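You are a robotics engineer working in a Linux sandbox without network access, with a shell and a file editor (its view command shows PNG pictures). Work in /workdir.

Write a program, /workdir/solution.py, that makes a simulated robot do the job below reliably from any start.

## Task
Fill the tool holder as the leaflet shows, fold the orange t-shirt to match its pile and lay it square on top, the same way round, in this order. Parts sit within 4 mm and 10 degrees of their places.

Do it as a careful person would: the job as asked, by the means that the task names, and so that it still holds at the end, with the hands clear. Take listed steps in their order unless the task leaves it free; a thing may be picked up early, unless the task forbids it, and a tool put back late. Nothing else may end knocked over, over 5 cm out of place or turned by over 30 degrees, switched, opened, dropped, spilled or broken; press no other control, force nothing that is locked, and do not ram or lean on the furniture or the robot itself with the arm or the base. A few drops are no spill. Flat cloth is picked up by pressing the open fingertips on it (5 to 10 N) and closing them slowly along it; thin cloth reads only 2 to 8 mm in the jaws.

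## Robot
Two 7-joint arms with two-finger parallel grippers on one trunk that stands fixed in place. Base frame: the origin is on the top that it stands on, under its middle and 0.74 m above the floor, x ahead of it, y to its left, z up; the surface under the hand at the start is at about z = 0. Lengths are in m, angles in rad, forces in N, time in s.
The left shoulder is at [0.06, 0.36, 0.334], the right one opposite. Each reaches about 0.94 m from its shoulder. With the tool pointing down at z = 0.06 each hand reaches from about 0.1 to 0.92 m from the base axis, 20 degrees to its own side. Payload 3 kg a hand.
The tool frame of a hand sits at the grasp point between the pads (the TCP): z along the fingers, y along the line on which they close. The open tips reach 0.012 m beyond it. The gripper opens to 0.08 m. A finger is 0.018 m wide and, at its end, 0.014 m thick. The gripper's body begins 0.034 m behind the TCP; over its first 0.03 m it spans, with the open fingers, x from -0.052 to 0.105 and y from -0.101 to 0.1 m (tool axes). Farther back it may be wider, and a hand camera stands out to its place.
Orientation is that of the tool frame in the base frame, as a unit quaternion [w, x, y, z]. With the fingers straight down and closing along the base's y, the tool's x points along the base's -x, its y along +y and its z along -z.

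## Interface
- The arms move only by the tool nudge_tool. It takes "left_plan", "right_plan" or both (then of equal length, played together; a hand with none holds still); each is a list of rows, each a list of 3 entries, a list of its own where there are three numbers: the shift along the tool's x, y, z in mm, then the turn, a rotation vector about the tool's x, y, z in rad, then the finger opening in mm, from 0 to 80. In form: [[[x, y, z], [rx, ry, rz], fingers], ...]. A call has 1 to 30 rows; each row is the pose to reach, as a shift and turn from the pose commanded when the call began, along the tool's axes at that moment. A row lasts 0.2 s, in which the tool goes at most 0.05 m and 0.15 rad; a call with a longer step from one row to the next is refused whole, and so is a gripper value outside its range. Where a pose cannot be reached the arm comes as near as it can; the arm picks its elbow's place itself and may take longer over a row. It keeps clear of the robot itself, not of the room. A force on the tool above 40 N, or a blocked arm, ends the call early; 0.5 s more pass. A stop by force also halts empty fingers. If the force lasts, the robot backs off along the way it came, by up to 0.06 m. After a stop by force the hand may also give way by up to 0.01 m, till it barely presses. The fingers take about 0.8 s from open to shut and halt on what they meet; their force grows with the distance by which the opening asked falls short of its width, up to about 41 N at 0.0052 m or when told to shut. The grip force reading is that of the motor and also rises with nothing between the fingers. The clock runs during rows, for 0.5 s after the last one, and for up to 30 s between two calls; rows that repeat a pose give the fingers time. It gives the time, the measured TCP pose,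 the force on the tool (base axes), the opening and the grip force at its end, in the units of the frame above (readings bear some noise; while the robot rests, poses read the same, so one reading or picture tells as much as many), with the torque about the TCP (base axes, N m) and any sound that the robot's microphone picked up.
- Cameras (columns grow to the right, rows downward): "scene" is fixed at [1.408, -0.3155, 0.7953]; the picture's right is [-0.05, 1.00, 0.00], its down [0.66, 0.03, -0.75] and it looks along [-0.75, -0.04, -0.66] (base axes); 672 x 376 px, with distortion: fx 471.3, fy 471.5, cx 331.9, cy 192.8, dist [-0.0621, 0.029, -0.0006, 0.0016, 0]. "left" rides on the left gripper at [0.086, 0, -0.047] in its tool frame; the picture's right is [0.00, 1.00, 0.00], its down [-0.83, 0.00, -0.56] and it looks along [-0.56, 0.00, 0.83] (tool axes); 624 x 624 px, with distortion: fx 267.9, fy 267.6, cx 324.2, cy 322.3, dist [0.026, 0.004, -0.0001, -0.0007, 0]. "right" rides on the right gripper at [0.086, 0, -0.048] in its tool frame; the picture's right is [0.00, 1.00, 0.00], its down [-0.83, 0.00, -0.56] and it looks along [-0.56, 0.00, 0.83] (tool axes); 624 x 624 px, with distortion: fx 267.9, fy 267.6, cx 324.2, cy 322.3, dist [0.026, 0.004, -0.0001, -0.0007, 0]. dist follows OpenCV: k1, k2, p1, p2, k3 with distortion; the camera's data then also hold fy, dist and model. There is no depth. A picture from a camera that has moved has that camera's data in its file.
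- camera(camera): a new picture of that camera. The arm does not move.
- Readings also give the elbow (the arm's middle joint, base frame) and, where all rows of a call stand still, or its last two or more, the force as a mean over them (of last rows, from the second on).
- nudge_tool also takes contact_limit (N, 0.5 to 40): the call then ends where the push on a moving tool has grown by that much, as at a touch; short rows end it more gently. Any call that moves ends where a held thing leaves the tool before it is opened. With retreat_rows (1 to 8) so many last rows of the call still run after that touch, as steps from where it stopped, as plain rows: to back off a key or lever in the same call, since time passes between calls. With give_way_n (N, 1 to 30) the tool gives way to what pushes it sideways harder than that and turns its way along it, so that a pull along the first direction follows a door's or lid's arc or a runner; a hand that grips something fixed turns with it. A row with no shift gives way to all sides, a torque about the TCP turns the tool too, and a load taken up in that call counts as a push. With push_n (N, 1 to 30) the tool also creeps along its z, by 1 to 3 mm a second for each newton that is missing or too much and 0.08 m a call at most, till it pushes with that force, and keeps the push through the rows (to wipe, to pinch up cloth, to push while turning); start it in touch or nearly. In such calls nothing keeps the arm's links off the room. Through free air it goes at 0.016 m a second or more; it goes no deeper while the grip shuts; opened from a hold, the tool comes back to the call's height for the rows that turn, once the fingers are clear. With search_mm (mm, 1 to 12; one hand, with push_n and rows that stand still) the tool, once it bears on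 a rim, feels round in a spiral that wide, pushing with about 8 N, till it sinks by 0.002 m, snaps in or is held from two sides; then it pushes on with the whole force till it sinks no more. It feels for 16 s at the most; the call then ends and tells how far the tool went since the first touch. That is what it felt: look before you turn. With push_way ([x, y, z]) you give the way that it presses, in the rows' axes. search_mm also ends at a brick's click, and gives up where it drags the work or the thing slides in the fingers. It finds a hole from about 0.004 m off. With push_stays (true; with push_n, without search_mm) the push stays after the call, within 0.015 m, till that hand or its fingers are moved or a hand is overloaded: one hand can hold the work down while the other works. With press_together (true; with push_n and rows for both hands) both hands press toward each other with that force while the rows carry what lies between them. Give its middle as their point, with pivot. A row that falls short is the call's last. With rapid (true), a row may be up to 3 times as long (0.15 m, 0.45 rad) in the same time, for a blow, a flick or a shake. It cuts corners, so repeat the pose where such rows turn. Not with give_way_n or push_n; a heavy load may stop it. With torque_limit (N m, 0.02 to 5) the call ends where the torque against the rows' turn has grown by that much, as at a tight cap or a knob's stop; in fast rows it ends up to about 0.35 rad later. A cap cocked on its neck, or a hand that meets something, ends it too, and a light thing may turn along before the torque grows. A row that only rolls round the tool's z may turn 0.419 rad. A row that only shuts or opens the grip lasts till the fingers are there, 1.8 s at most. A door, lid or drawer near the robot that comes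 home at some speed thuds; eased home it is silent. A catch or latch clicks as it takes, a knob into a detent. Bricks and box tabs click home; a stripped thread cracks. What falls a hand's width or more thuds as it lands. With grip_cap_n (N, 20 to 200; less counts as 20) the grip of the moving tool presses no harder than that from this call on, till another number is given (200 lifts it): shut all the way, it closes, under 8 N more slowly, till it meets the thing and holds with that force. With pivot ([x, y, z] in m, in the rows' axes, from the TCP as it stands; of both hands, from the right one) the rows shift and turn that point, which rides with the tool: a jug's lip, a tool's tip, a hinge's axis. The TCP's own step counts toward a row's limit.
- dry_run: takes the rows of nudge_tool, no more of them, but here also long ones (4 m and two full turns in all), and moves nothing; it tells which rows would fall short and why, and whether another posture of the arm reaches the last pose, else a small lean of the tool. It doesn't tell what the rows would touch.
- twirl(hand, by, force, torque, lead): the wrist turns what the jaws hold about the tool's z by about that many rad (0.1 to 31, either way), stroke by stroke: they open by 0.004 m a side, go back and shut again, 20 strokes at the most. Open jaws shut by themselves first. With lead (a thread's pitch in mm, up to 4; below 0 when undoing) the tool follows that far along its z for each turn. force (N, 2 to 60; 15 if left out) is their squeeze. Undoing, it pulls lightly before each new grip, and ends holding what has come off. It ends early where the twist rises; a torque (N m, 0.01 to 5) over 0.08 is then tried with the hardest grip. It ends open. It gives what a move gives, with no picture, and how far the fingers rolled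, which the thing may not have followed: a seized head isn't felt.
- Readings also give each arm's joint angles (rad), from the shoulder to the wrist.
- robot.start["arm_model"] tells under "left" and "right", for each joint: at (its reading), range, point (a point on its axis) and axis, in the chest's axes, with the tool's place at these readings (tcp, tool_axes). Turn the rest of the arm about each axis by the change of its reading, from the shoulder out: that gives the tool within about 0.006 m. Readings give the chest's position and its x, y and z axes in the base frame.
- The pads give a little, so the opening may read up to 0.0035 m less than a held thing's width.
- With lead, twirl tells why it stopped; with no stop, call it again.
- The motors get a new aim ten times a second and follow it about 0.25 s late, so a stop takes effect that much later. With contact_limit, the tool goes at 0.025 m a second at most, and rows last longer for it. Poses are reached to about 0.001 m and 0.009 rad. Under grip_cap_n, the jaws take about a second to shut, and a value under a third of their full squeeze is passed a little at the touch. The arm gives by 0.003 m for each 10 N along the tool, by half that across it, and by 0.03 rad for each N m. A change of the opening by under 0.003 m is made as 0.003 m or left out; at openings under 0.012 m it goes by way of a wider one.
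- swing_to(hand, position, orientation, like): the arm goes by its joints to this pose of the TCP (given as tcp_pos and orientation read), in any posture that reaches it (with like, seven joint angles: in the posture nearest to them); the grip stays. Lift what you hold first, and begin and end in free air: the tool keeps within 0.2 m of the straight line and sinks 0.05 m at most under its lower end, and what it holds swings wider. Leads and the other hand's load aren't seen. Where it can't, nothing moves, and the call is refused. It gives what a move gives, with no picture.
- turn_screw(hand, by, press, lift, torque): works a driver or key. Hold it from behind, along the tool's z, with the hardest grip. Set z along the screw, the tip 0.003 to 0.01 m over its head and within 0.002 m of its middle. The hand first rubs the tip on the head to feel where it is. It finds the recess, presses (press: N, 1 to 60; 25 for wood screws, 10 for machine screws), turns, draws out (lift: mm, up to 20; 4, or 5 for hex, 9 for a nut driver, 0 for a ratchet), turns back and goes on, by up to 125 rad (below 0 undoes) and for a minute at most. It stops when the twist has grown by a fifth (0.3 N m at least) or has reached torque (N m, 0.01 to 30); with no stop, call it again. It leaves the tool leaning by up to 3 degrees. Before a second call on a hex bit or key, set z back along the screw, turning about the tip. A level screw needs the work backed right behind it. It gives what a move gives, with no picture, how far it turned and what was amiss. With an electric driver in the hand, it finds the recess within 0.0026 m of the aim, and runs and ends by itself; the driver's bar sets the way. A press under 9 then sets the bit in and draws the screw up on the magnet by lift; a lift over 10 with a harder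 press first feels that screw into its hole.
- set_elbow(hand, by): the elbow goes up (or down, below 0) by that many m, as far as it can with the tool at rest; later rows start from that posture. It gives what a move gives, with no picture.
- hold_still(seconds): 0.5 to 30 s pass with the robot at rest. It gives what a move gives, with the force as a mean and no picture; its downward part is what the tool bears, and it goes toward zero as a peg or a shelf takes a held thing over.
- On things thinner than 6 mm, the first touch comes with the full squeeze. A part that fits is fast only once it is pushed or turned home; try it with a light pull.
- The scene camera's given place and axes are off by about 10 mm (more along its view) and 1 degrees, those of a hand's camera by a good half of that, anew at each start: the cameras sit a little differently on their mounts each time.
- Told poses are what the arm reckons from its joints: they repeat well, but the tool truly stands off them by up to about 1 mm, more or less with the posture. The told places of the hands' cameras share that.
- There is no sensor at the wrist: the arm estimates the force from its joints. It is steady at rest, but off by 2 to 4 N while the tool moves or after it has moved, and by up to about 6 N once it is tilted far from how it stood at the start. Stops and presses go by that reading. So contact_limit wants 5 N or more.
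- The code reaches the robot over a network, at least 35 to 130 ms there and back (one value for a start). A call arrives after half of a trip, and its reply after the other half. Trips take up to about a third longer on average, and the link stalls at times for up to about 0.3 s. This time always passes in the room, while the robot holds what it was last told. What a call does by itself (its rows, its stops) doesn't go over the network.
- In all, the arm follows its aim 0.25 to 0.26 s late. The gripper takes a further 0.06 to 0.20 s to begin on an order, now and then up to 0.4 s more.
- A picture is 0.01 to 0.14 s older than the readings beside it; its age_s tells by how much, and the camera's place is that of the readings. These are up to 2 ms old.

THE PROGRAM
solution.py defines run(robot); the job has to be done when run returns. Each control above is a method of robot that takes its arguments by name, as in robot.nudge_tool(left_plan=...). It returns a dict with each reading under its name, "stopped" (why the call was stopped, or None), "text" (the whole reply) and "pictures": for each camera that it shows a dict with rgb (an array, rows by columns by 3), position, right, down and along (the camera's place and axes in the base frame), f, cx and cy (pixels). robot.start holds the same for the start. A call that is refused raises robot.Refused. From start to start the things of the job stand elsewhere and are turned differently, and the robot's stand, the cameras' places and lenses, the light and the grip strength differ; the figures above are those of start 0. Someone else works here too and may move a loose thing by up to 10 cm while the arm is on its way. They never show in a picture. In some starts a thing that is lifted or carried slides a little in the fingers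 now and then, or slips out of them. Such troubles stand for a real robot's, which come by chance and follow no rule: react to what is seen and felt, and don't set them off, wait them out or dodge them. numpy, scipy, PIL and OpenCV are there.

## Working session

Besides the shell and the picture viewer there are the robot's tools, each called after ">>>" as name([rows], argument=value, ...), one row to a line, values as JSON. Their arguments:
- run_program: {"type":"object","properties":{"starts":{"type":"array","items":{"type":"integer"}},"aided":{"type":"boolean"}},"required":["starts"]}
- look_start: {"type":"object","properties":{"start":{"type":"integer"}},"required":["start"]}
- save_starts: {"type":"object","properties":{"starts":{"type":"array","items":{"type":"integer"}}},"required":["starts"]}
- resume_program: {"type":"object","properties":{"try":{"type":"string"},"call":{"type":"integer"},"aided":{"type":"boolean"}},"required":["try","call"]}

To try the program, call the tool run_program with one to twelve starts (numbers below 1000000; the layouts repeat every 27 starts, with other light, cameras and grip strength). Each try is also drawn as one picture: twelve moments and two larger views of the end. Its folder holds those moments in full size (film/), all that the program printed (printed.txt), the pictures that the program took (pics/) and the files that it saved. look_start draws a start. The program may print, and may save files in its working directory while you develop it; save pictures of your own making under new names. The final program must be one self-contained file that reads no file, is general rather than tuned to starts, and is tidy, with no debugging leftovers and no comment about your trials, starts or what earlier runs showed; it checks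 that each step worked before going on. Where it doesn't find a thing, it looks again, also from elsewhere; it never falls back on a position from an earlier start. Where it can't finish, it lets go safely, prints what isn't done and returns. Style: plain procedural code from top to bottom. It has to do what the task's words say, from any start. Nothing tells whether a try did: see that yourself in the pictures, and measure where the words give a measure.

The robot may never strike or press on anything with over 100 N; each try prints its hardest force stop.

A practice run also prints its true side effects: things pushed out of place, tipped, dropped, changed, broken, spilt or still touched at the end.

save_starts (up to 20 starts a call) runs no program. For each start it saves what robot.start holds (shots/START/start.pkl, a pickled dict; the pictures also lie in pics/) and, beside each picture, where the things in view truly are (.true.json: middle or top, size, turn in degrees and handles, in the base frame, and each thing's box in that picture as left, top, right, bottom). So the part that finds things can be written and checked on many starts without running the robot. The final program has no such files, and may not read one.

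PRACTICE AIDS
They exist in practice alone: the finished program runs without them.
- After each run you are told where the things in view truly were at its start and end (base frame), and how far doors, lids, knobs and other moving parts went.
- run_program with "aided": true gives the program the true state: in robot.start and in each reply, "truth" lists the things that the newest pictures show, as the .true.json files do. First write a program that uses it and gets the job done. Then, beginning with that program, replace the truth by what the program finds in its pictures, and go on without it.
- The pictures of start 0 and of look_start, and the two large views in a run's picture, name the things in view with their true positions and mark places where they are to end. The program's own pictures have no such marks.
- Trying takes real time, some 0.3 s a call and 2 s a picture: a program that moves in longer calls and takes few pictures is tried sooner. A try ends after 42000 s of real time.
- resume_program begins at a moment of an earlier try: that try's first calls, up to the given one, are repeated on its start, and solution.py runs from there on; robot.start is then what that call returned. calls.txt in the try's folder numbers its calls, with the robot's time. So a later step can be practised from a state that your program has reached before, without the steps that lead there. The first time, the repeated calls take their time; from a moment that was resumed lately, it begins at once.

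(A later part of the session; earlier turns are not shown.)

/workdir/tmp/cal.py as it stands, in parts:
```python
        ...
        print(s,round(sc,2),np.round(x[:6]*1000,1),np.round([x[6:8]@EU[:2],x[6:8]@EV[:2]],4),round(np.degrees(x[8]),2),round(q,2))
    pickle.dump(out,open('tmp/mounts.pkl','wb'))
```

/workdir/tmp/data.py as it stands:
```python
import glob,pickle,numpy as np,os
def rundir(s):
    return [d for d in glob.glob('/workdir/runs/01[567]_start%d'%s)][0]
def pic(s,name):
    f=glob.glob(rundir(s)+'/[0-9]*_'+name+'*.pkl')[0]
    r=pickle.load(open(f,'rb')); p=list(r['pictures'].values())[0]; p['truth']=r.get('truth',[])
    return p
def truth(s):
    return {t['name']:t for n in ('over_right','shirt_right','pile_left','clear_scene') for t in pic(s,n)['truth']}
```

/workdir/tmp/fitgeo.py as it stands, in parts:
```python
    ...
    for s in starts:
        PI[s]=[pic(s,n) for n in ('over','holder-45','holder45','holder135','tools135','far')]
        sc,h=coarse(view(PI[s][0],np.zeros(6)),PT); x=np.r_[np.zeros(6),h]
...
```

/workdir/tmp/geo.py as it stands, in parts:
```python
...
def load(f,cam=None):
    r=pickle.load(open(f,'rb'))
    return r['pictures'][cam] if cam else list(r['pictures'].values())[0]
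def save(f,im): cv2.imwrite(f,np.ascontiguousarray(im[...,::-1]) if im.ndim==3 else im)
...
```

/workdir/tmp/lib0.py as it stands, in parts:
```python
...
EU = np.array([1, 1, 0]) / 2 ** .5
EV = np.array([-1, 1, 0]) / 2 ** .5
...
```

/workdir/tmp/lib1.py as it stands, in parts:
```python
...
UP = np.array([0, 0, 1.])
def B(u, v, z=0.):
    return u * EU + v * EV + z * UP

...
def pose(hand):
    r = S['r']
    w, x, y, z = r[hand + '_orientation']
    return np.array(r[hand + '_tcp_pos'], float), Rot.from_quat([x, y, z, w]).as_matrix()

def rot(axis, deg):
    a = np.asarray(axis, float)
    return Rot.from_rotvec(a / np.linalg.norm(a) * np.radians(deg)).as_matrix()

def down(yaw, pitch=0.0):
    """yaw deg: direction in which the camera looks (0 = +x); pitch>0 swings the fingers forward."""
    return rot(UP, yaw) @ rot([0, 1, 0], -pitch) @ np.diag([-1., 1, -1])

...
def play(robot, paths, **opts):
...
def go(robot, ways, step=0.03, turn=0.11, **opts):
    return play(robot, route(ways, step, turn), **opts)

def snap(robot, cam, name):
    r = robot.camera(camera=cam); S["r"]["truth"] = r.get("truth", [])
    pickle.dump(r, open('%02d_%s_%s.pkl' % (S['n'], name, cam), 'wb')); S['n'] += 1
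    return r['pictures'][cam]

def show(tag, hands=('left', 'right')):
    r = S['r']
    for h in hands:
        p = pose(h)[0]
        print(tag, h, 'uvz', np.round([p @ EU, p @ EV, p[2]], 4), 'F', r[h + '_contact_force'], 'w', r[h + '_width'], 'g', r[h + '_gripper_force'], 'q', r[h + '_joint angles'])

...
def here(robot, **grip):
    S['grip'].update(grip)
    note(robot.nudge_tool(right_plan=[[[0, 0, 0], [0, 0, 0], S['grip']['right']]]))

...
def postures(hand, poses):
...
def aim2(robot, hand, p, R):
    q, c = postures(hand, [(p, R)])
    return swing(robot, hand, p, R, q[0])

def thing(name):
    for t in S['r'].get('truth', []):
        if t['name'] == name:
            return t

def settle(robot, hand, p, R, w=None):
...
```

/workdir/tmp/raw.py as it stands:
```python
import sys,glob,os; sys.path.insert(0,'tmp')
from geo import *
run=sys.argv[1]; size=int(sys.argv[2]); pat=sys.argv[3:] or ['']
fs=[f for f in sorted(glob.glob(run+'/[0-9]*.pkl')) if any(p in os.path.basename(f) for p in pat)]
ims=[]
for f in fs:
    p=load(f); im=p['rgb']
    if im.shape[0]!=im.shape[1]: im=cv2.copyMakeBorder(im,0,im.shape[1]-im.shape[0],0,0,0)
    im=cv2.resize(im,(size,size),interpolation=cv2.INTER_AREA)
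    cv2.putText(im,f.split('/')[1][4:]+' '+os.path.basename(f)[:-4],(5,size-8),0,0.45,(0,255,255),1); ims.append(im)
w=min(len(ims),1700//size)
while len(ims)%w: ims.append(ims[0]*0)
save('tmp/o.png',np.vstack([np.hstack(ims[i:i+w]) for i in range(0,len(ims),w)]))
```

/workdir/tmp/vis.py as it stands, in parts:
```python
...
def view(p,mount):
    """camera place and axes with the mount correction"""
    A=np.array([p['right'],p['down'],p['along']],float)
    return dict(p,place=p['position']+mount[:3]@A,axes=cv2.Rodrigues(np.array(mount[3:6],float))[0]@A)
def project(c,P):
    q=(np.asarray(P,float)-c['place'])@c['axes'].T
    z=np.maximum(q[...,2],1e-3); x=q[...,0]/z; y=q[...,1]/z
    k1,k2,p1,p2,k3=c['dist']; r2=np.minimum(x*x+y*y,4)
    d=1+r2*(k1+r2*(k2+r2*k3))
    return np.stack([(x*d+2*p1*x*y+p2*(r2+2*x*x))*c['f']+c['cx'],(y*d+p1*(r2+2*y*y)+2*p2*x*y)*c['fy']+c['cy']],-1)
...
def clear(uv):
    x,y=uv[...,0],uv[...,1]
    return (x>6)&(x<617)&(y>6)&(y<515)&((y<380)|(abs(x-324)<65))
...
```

View /workdir/tmp/o.png

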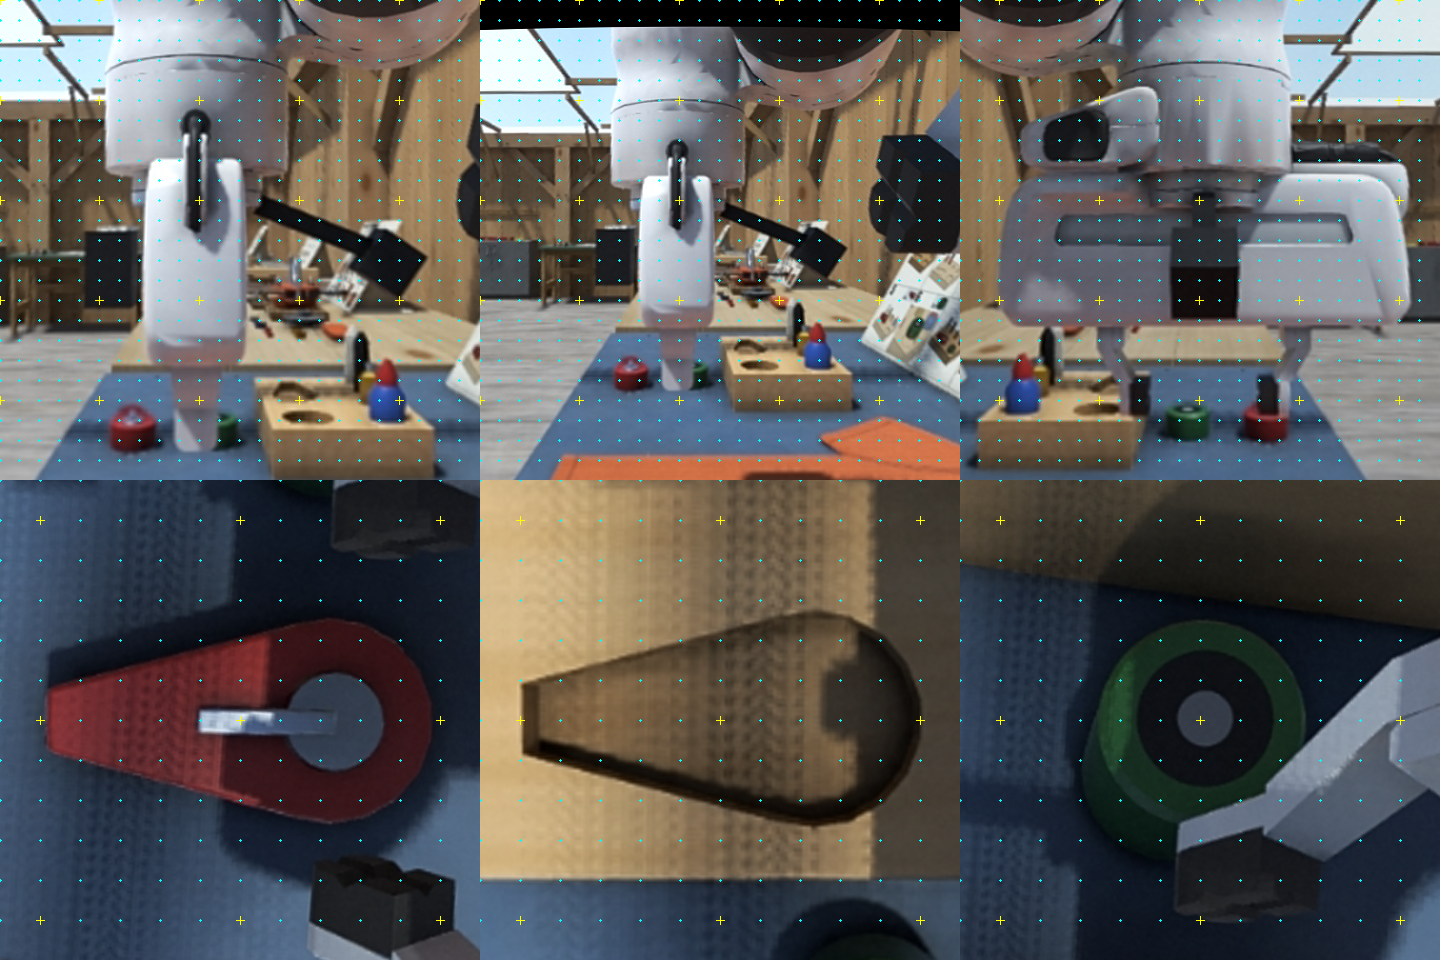

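```bash
cd /workdir; python3 - <<'E'
import sys,time; sys.path.insert(0,'tmp')
from arm import *; from data import *
np.set_printoptions(precision=2,suppress=True,linewidth=200)
for psi in (10,20,30,40):
    P=[]
    for s in range(26):
        t=truth(s)['chalk reel']; a=t['yaw']; d=rot(UP,a)[:,0]
        P.append((np.array(t['centre'])+d*0.023+UP*0.014,down(a,-psi)))
    q,c=postures('right',P)
    print(psi,c); print('  q4',q[:,3])
E
cat tmp/lib1.py > solution.py; cat >> solution.py <<'E'

def shift(robot, h, c, yaw, z, R, goal, gyaw, gz, w, name):
    p = c + UP * z
    aim2(robot, h, p + UP * 0.07 - R[:, 2] * 0.03, R)
    go(robot, {h: [(p + UP * 0.04, R, w)]})
    snap(robot, h, 'near')
    settle(robot, h, p, R)
    P, Q = pose(h)
    play(robot, {h: [(P, Q, 0)]})
    show('shut', [h]); snap(robot, h, 'shut'); print(thing(name))
    go(robot, {h: [(P + UP * 0.11,)]})
    T = rot(UP, gyaw - yaw)
    p, R = goal + UP * (gz + 0.005) + T @ (P - c), T @ Q
    go(robot, {h: [(p * [1, 1, 0] + UP * (P[2] + 0.11), R)]})
    settle(robot, h, p, R)
    show('above', [h]); snap(robot, h, 'above'); print(thing(name), goal)
    go(robot, {h: [(p - UP * 0.013,)]}, step=0.003, contact_limit=6)
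    show('touch', [h]); snap(robot, h, 'touch'); print(thing(name))
    P, Q = pose(h)
    if gz and P[2] > p[2] - 0.010:
        r_ = play(robot, {h: [(P, Q, 0)] * 3}, push_n=8, push_way=(Q.T @ -UP).tolist(), search_mm=4)
        print([l for l in r_['text'].split('\n') if 'went' in l]); show('search', [h]); snap(robot, h, 'search'); print(thing(name))
    P, Q = pose(h)
    play(robot, {h: [(P, Q, w)]})
    go(robot, {h: [(P + UP * 0.1,)]})
    snap(robot, h, 'done'); print(thing(name))
    return thing(name)

def run(robot):
    h = 'right'
    here(robot, right=55)
    c = np.array([0.88, -0.347, 0]) + rot(UP, 143)[:, 0] * 0.023
    t = shift(robot, h, c, 143, 0.028, down(143, -30), B(0.31, -0.68), 135, 0, 68, 'chalk reel')
    c = np.array(t['centre']) * [1, 1, 0] + rot(UP, t['yaw'])[:, 0] * 0.023
    shift(robot, h, c, t['yaw'], 0.030, down(t['yaw'] - 4, -10), B(0.19, -0.8703), 135, 0.05, 68, 'chalk reel')
    shift(robot, h, np.array([0.802, -0.402, 0]), 0, 0.030, down(170, -10), B(0.19, -0.78), 30, 0.05, 68, 'pocket tape')
E
```

```text
10 [ 0.   30.28  0.    0.   14.25  0.   52.43  0.49  0.17  0.    0.    9.88  0.    0.    7.47 14.92 12.46  4.03  7.06  0.    9.86 22.37 26.2  10.05 28.69  0.05]
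  q4 [0.86 0.47 0.98 0.98 0.47 0.87 0.47 0.63 0.72 0.99 1.11 0.47 0.99 0.95 0.47 0.47 0.47 0.47 0.47 1.11 0.47 0.47 0.47 0.47 0.47 0.78]
20 [ 0.   19.96  0.    0.    0.25  0.   40.85  0.01  0.    0.    0.    0.4   0.    0.    0.01  5.42  0.48  0.    0.16  0.    0.44  8.43 13.81  0.02 21.37  0.  ]
  q4 [1.08 0.47 1.15 1.14 0.7  1.1  0.47 0.83 0.93 1.12 1.25 0.66 1.16 1.16 0.84 0.47 0.64 0.86 0.73 1.25 0.65 0.47 0.47 0.81 0.47 1.01]
30 [ 0.01 12.17  0.01  0.01  0.01  0.01 31.83  0.01  0.01  0.01  0.01  0.01  0.01  0.01  0.01  0.48  0.01  0.01  0.01  0.01  0.01  0.35  4.12  0.01 16.39  0.01]
  q4 [1.19 0.47 1.25 1.23 0.92 1.2  0.47 0.91 1.03 1.19 1.33 0.84 1.26 1.26 1.   0.65 0.85 1.01 0.87 1.32 0.83 0.68 0.47 0.98 0.47 1.12]
40 [ 0.02  7.23  0.02  0.02  0.02  0.02 25.64  0.01  0.02  0.02  0.02  0.01  0.02  0.02  0.02  0.15  0.01  0.02  0.01  0.02  0.01  0.03  0.43  0.02 13.93  0.02]
  q4 [1.24 0.47 1.29 1.27 1.01 1.25 0.47 0.94 1.07 1.22 1.34 0.91 1.3  1.29 1.07 0.75 0.94 1.08 0.93 1.34 0.9  0.82 0.68 1.07 0.47 1.18]
```

>>> resume_program(try="030_start2", call=108, aided=true)

```text
start 2: the program ran to its end; ended at 253 s after 58 calls; force stops 1, the hardest at 42 N; side effects: none; picture: runs/031_start2/film.png
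truly, at the start (base frame, m): chalk reel middle [0.88, -0.347, 0.016], turned 143.0 degrees; pocket tape middle [0.802, -0.402, 0.015], turned 140.0 degrees; plumb bob middle [0.751, -0.324, 0.013], turned 132.0 degrees; white crayon middle [0.741, -0.263, 0.009], turned 135.0 degrees; black crayon middle [0.661, -0.269, 0.009], turned 133.0 degrees; chalk flask middle [0.9, -0.477, 0.051], turned 157.0 degrees; orange t-shirt middle [0.418, -0.19, 0.002], its own corners (two of the hem, then the upper outer ends) [[0.473, 0.122, 0.002], [0.73, -0.136, 0.003], [0.522, -0.474, 0.003], [0.134, -0.086, 0.003]], the middle of its top edge [0.259, -0.349, 0.002], 100% lying open; tool holder leaflet middle [0.52, -0.769, 0.133], turned 137.0 degrees
truly, at the end (base frame, m): chalk reel middle [0.766, -0.496, 0.053], turned 135.0 degrees; pocket tape middle [0.685, -0.417, 0.052], turned 168.0 degrees; plumb bob middle [0.669, -0.515, 0.048], turned 44.0 degrees; white crayon middle [0.738, -0.583, 0.064], turned 46.0 degrees; black crayon middle [0.705, -0.55, 0.064], turned 46.0 degrees; chalk flask middle [0.626, -0.47, 0.059], turned 132.0 degrees; orange t-shirt middle [0.418, -0.19, 0.002], its own corners (two of the hem, then the upper outer ends) [[0.473, 0.122, 0.002], [0.73, -0.136, 0.003], [0.522, -0.474, 0.003], [0.134, -0.086, 0.003]], the middle of its top edge [0.259, -0.349, 0.002], 100% lying open; tool holder leaflet middle [0.52, -0.769, 0.133], turned 137.0 degrees; folded orange t-shirt middle [0.165, 0.164, 0.031], turned 130.0 degrees; folded orange t-shirt middle [0.166, 0.167, 0.01], turned 127.0 degrees
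'foot_top_z': [0.0, 0.032]}
   settle [0.0009 0.0023]
   settle [0.0009 0.0038]
shut right uvz [ 0.3107 -0.6798  0.0305] F [0.2, -1.0, 0.7] w 0.0513 g 22.4 q [0.113, 0.735, 0.047, 1.852, -0.377, 0.492, -1.81]
{'name': 'chalk reel', 'centre': [0.717, -0.277, 0.016], 'size': [0.098, 0.052, 0.032], 'yaw': 135.0, 'tilt': 0, 'foot_top_z': [0.0, 0.032]}
   settle [0.0009 0.006 ]
   settle [0.0006 0.0073]
above right uvz [ 0.1906 -0.8694  0.0861] F [-0.1, -1.2, -0.9] w 0.0513 g 21.9 q [-0.211, 0.728, 0.056, 1.696, -0.264, 0.599, -2.244]
{'name': 'chalk reel', 'centre': [0.766, -0.497, 0.072], 'size': [0.098, 0.052, 0.032], 'yaw': 135.0, 'tilt': 0, 'foot_top_z': [0.056, 0.088]} [ 0.74974532 -0.48104474  0.        ]
touch right uvz [ 0.1899 -0.8696  0.0726] F [-0.3, -1.1, -0.1] w 0.0513 g 22.3 q [-0.209, 0.754, 0.052, 1.689, -0.269, 0.579, -2.239]
{'name': 'chalk reel', 'centre': [0.766, -0.497, 0.058], 'size': [0.098, 0.052, 0.032], 'yaw': 135.0, 'tilt': 0, 'foot_top_z': [0.042, 0.074]}
{'name': 'chalk reel', 'centre': [0.766, -0.497, 0.053], 'size': [0.098, 0.052, 0.032], 'yaw': 136.0, 'tilt': 0, 'foot_top_z': [0.037, 0.069]}
   settle [0.004  0.0136]
   settle [0.004  0.0136]
  short right 0.0041 0.008 [] [-0.086, 0.942, 0.037, 1.468, -0.105, 0.56, -2.955]
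  stopped: stopped in row 1 (right hand): the force on the tool passed its limit at 42 N (the readings are from after the stop); the commanded pose is now the measured one
shut right uvz [ 0.283  -0.8522  0.0331] F [-0.6, -0.8, -0.1] w 0.0508 g 22.0 q [-0.089, 0.946, 0.04, 1.459, -0.105, 0.572, -2.951]
{'name': 'pocket tape', 'centre': [0.802, -0.401, 0.015], 'size': [0.052, 0.052, 0.03], 'yaw': 139.0, 'tilt': 0, 'foot_top_z': [0.0, 0.03]}
   settle [0.0011 0.0065]
   settle [0.0007 0.0075]
above right uvz [ 0.1908 -0.78    0.0899] F [-0.3, -1.6, 0.0] w 0.0508 g 21.9 q [-0.464, 0.585, 0.356, 2.023, -0.283, 0.424, -3.423]
{'name': 'pocket tape', 'centre': [0.686, -0.417, 0.072], 'size': [0.052, 0.052, 0.03], 'yaw': 169.0, 'tilt': 0, 'foot_top_z': [0.057, 0.087]} [ 0.68589358 -0.417193    0.        ]
touch right uvz [ 0.1904 -0.7814  0.0758] F [-0.9, -0.6, 1.1] w 0.0508 g 21.7 q [-0.456, 0.618, 0.342, 2.012, -0.297, 0.401, -3.416]
{'name': 'pocket tape', 'centre': [0.687, -0.418, 0.058], 'size': [0.052, 0.052, 0.03], 'yaw': 169.0, 'tilt': 0, 'foot_top_z': [0.043, 0.073]}
{'name': 'pocket tape', 'centre': [0.685, -0.417, 0.052], 'size': [0.052, 0.052, 0.03], 'yaw': 168.0, 'tilt': 0, 'foot_top_z': [0.037, 0.067]}
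```

```bash
cd /workdir; d=$(ls -td runs/* | head -1); python3 tmp/raw.py $d 420 near above touch search done; tail -1 $d/calls.txt; cat $d/printed.txt | cut -c1-200
```

```text
166 252.8 s camera
   settle [0.0011 0.0078]
   settle [0.0006 0.0062]
shut right uvz [ 0.3731 -0.8449  0.0282] F [0.0, -1.2, -0.2] w 0.0517 g 22.1 q [0.093, 1.098, -0.061, 1.253, -0.654, 0.468, -1.874]
{'name': 'chalk reel', 'centre': [0.88, -0.348, 0.016], 'size': [0.098, 0.052, 0.032], 'yaw': 143.0, 'tilt': 0, 'foot_top_z': [0.0, 0.032]}
   settle [0.0011 0.01  ]
   settle [0.0008 0.0085]
above right uvz [ 0.3101 -0.6798  0.0334] F [-0.2, -1.9, -1.0] w 0.0517 g 21.8 q [0.387, 0.731, -0.23, 1.908, -0.923, 0.363, -1.267]
{'name': 'chalk reel', 'centre': [0.717, -0.278, 0.021], 'size': [0.098, 0.052, 0.032], 'yaw': 135.0, 'tilt': 0, 'foot_top_z': [0.005, 0.037]} [ 0.70003571 -0.26162951  0.        ]
  stopped: stopped in row 4 (right hand): the force on the tool changed by as much as was asked; the commanded pose now lies on the row's line, as far along as the tool got
touch right uvz [ 0.3106 -0.6802  0.028 ] F [0.2, -2.1, 1.1] w 0.0517 g 22.4 q [0.387, 0.745, -0.234, 1.901, -0.929, 0.356, -1.258]
{'name': 'chalk reel', 'centre': [0.717, -0.278, 0.016], 'size': [0.098, 0.052, 0.032], 'yaw': 135.0, 'tilt': 0, 'foot_top_z': [0.0, 0.032]}
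{'name': 'chalk reel', 'centre': [0.717, -0.278, 0.016], 'size': [0.098, 0.052, 0.032], 'yaw': 135.0, 'tilt': 0, 'foot_top_z': [0.0, 0.032]}
   settle [0.0009 0.0023]
   settle [0.0009 0.0038]
shut right uvz [ 0.3107 -0.6798  0.0305] F [0.2, -1.0, 0.7] w 0.0513 g 22.4 q [0.113, 0.735, 0.047, 1.852, -0.377, 0.492, -1.81]
{'name': 'chalk reel', 'centre': [0.717, -0.277, 0.016], 'size': [0.098, 0.052, 0.032], 'yaw': 135.0, 'tilt': 0, 'foot_top_z': [0.0, 0.032]}
   settle [0.0009 0.006 ]
   settle [0.0006 0.0073]
above right uvz [ 0.1906 -0.8694  0.0861] F [-0.1, -1.2, -0.9] w 0.0513 g 21.9 q [-0.211, 0.728, 0.056, 1.696, -0.264, 0.599, -2.244]
{'name': 'chalk reel', 'centre': [0.766, -0.497, 0.072], 'size': [0.098, 0.052, 0.032], 'yaw': 135.0, 'tilt': 0, 'foot_top_z': [0.056, 0.088]} [ 0.74974532 -0.48104474  0.        ]
touch right uvz [ 0.1899 -0.8696  0.0726] F [-0.3, -1.1, -0.1] w 0.0513 g 22.3 q [-0.209, 0.754, 0.052, 1.689, -0.269, 0.579, -2.239]
{'name': 'chalk reel', 'centre': [0.766, -0.497, 0.058], 'size': [0.098, 0.052, 0.032], 'yaw': 135.0, 'tilt': 0, 'foot_top_z': [0.042, 0.074]}
{'name': 'chalk reel', 'centre': [0.766, -0.497, 0.053], 'size': [0.098, 0.052, 0.032], 'yaw': 136.0, 'tilt': 0, 'foot_top_z': [0.037, 0.069]}
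   settle [0.004  0.0136]
   settle [0.004  0.0136]
  short right 0.0041 0.008 [] [-0.086, 0.942, 0.037, 1.468, -0.105, 0.56, -2.955]
  stopped: stopped in row 1 (right hand): the force on the tool passed its limit at 42 N (the readings are from after the stop); the commanded pose is now the measured one
shut right uvz [ 0.283  -0.8522  0.0331] F [-0.6, -0.8, -0.1] w 0.0508 g 22.0 q [-0.089, 0.946, 0.04, 1.459, -0.105, 0.572, -2.951]
{'name': 'pocket tape', 'centre': [0.802, -0.401, 0.015], 'size': [0.052, 0.052, 0.03], 'yaw': 139.0, 'tilt': 0, 'foot_top_z': [0.0, 0.03]}
   settle [0.0011 0.0065]
   settle [0.0007 0.0075]
above right uvz [ 0.1908 -0.78    0.0899] F [-0.3, -1.6, 0.0] w 0.0508 g 21.9 q [-0.464, 0.585, 0.356, 2.023, -0.283, 0.424, -3.423]
{'name': 'pocket tape', 'centre': [0.686, -0.417, 0.072], 'size': [0.052, 0.052, 0.03], 'yaw': 169.0, 'tilt': 0, 'foot_top_z': [0.057, 0.087]} [ 0.68589358 -0.417193    0.        ]
touch right uvz [ 0.1904 -0.7814  0.0758] F [-0.9, -0.6, 1.1] w 0.0508 g 21.7 q [-0.456, 0.618, 0.342, 2.012, -0.297, 0.401, -3.416]
{'name': 'pocket tape', 'centre': [0.687, -0.418, 0.058], 'size': [0.052, 0.052, 0.03], 'yaw': 169.0, 'tilt': 0, 'foot_top_z': [0.043, 0.073]}
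{'name': 'pocket tape', 'centre': [0.685, -0.417, 0.052], 'size': [0.052, 0.052, 0.03], 'yaw': 168.0, 'tilt': 0, 'foot_top_z': [0.037, 0.067]}
```

View /workdir/tmp/o.png

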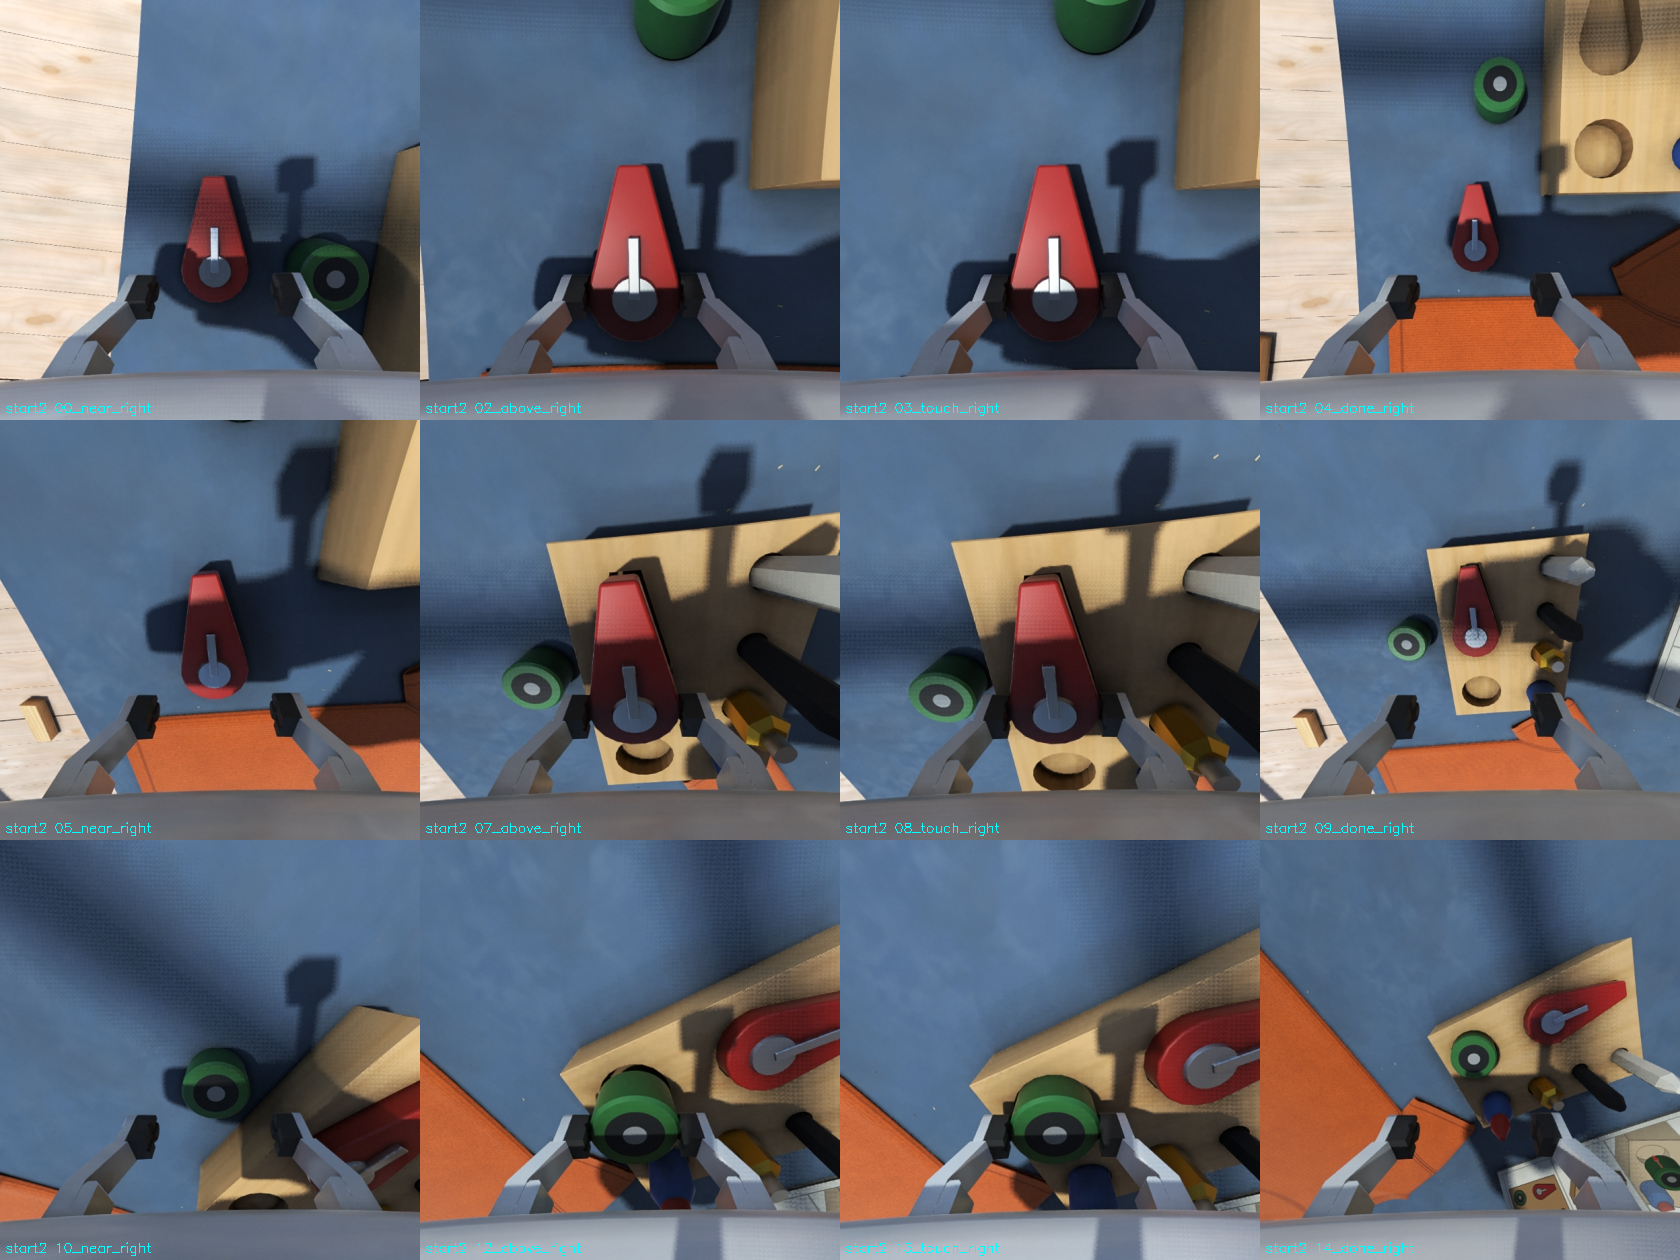

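```bash
cd /workdir; cat > tmp/shapes.py <<'E'
import numpy as np
def ring(r, z, n=6, turn=0.0):
    w = np.arange(n) * 2 * np.pi / n + turn
    return np.c_[r * np.cos(w), r * np.sin(w), np.full(n, z)]
def hexr(r, z): return ring(r, z, 6, np.pi / 2)
CRAYON = np.vstack([hexr(0.0098, 0), hexr(0.0098, 0.097), hexr(0.003, 0.112)])
BOB = np.vstack([hexr(0.001, 0), hexr(0.0143, 0.028), hexr(0.0143, 0.072), hexr(0.007, 0.079)])
FLASK = np.vstack([ring(0.018, 0, 16), ring(0.018, 0.064, 16), ring(0.012, 0.075, 16)])
TAPE = np.vstack([ring(0.026, 0, 20), ring(0.026, 0.026, 20), ring(0.023, 0.029, 20)])
tear = np.vstack([ring(0.026, 0, 20), [[-0.072, 0.008, 0], [-0.072, -0.008, 0]]])
REEL = np.vstack([tear, tear + [0, 0, 0.0275]])
E
python3 - <<'E'
import sys; sys.path.insert(0,'tmp')
from data import *; from vis import *; from shapes import *; from geo import save
from lib0 import rot
import pickle
M=pickle.load(open('tmp/mounts.pkl','rb'))
def tpose(t):
    n=t['name']; c=np.array(t['centre'])
    if 'crayon' in n or 'bob' in n:
        d=rot(UP,t['yaw']-90)[:,0]; R=np.c_[UP,np.cross(d,UP),d]; c[2]=0.0085 if 'cr' in n else 0.0124
        return c-d*(0.056 if 'cr' in n else 0.0445),R
    R=rot(UP,t['yaw']); c[2]=0
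    return c+(R[:,0]*0.023 if 'reel' in n else 0),R
SH={'white crayon':CRAYON,'black crayon':CRAYON,'plumb bob':BOB,'chalk flask':FLASK,'chalk reel':REEL,'pocket tape':TAPE}
COL={'white crayon':(255,255,255),'black crayon':(130,130,130),'plumb bob':(255,255,0),'chalk flask':(0,0,255),'chalk reel':(255,0,0),'pocket tape':(0,255,0),'bench':(0,200,255),'wood':(200,150,80),'shirt':(255,100,0)}
plot=np.zeros((900,1800,3),np.uint8)
for s in range(26):
    T=truth(s)
    for name in ('over','tools135','tools45'):
        p=pic(s,name); c=view(p,M[s]); im=np.log(cv2.GaussianBlur(p['rgb'],(0,0),0.8).astype(np.float32)+4)
        F=np.dstack([im[...,0]-im[...,2],im[...,1]-(im[...,0]+im[...,2])/2,im.mean(2)])
        yy,xx=np.mgrid[:624,:624]; ok=clear(np.dstack([xx,yy]))
        masks={}
        for n,V in SH.items():
            P,R=tpose(T[n]); m=np.zeros((624,624),np.uint8)
            cv2.fillConvexPoly(m,cv2.convexHull(project(c,V@R.T+P).astype(np.int32)),1); masks[n]=m
        def poly(pts):
            m=np.zeros((624,624),np.uint8); q=np.vstack([np.linspace(pts[i-1],pts[i],20) for i in range(len(pts))]); cv2.fillPoly(m,[project(c,q).astype(np.int32)],1); return m
        du=0.05 if s in (6,22) else 0
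        Bq=lambda u,v,z:(u+du)*EU+v*EV+z*UP
        allm=cv2.dilate(sum(masks.values()),np.ones((15,15)))
        masks['bench']=poly([Bq(.26,-.63,0),Bq(.44,-.63,0),Bq(.44,-1.0,0),Bq(.26,-1.0,0)])*(allm==0)
        masks['wood']=poly([Bq(.08,-.75,.05),Bq(.22,-.75,.05),Bq(.22,-.95,.05),Bq(.08,-.95,.05)])
        masks['shirt']=poly([Bq(.2,-.6,0),Bq(.4,-.6,0),Bq(.4,-.45,0),Bq(.2,-.45,0)])
        ref=np.median(F[(masks['bench']>0)&ok],0)
        if name=='over': print(s,np.round(ref,2),end=' ')
        for n,m in masks.items():
            k=(cv2.erode(m,np.ones((5,5)))>0)&ok
            f=F[k]; 
            if len(f)==0: continue
            f=f[np.random.randint(len(f),size=40)]-ref
            for a in f:
                cv2.circle(plot,(int(300+a[0]*180),int(450-a[1]*300)),0,COL[n]); cv2.circle(plot,(int(1200+a[0]*180),int(400-a[2]*180)),0,COL[n])
for k in range(-1,4):
    cv2.putText(plot,str(k),(300+k*180,890),0,0.5,(255,255,255)); cv2.putText(plot,str(k),(1200+k*180,890),0,0.5,(255,255,255))
for k in np.arange(-2,2.1,0.5):
    cv2.putText(plot,str(k),(5,int(450-k*300)),0,0.5,(255,255,255)); cv2.putText(plot,str(k),(930,int(400-k*180)),0,0.5,(255,255,255))
save('tmp/o.png',plot)
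E
```

```text
0 [-0.32  0.04  4.52] 1 [-0.53  0.01  4.71] 2 [-0.49  0.01  4.77] 3 [-0.28  0.04  4.32] 4 [-0.24  0.02  4.56] 5 [-0.24  0.01  4.68] 6 [-0.47 -0.04  4.76] 7 [-0.43  0.01  4.57] 8 [-0.33  0.02  4.45] 9 [-0.39  0.01  4.71] 10 [-0.33  0.02  4.67] 11 [-0.34 -0.01  4.64] 12 [-0.28  0.01  4.61] 13 [-0.31  0.01  4.81] 14 [-0.32 -0.02  4.49] 15 [-0.33  0.01  4.75] 16 [-0.35  0.01  4.8 ] 17 [-0.24 -0.    4.56] 18 [-0.28  0.02  4.57] 19 [-0.26  0.    4.69] 20 [-0.28 -0.02  4.57] 21 [-0.42  0.03  4.73] 22 [-0.32 -0.    4.86] 23 [-0.24  0.03  4.6 ] 24 [-0.48  0.01  4.78] 25 [-0.52  0.01  4.9 ] 
```

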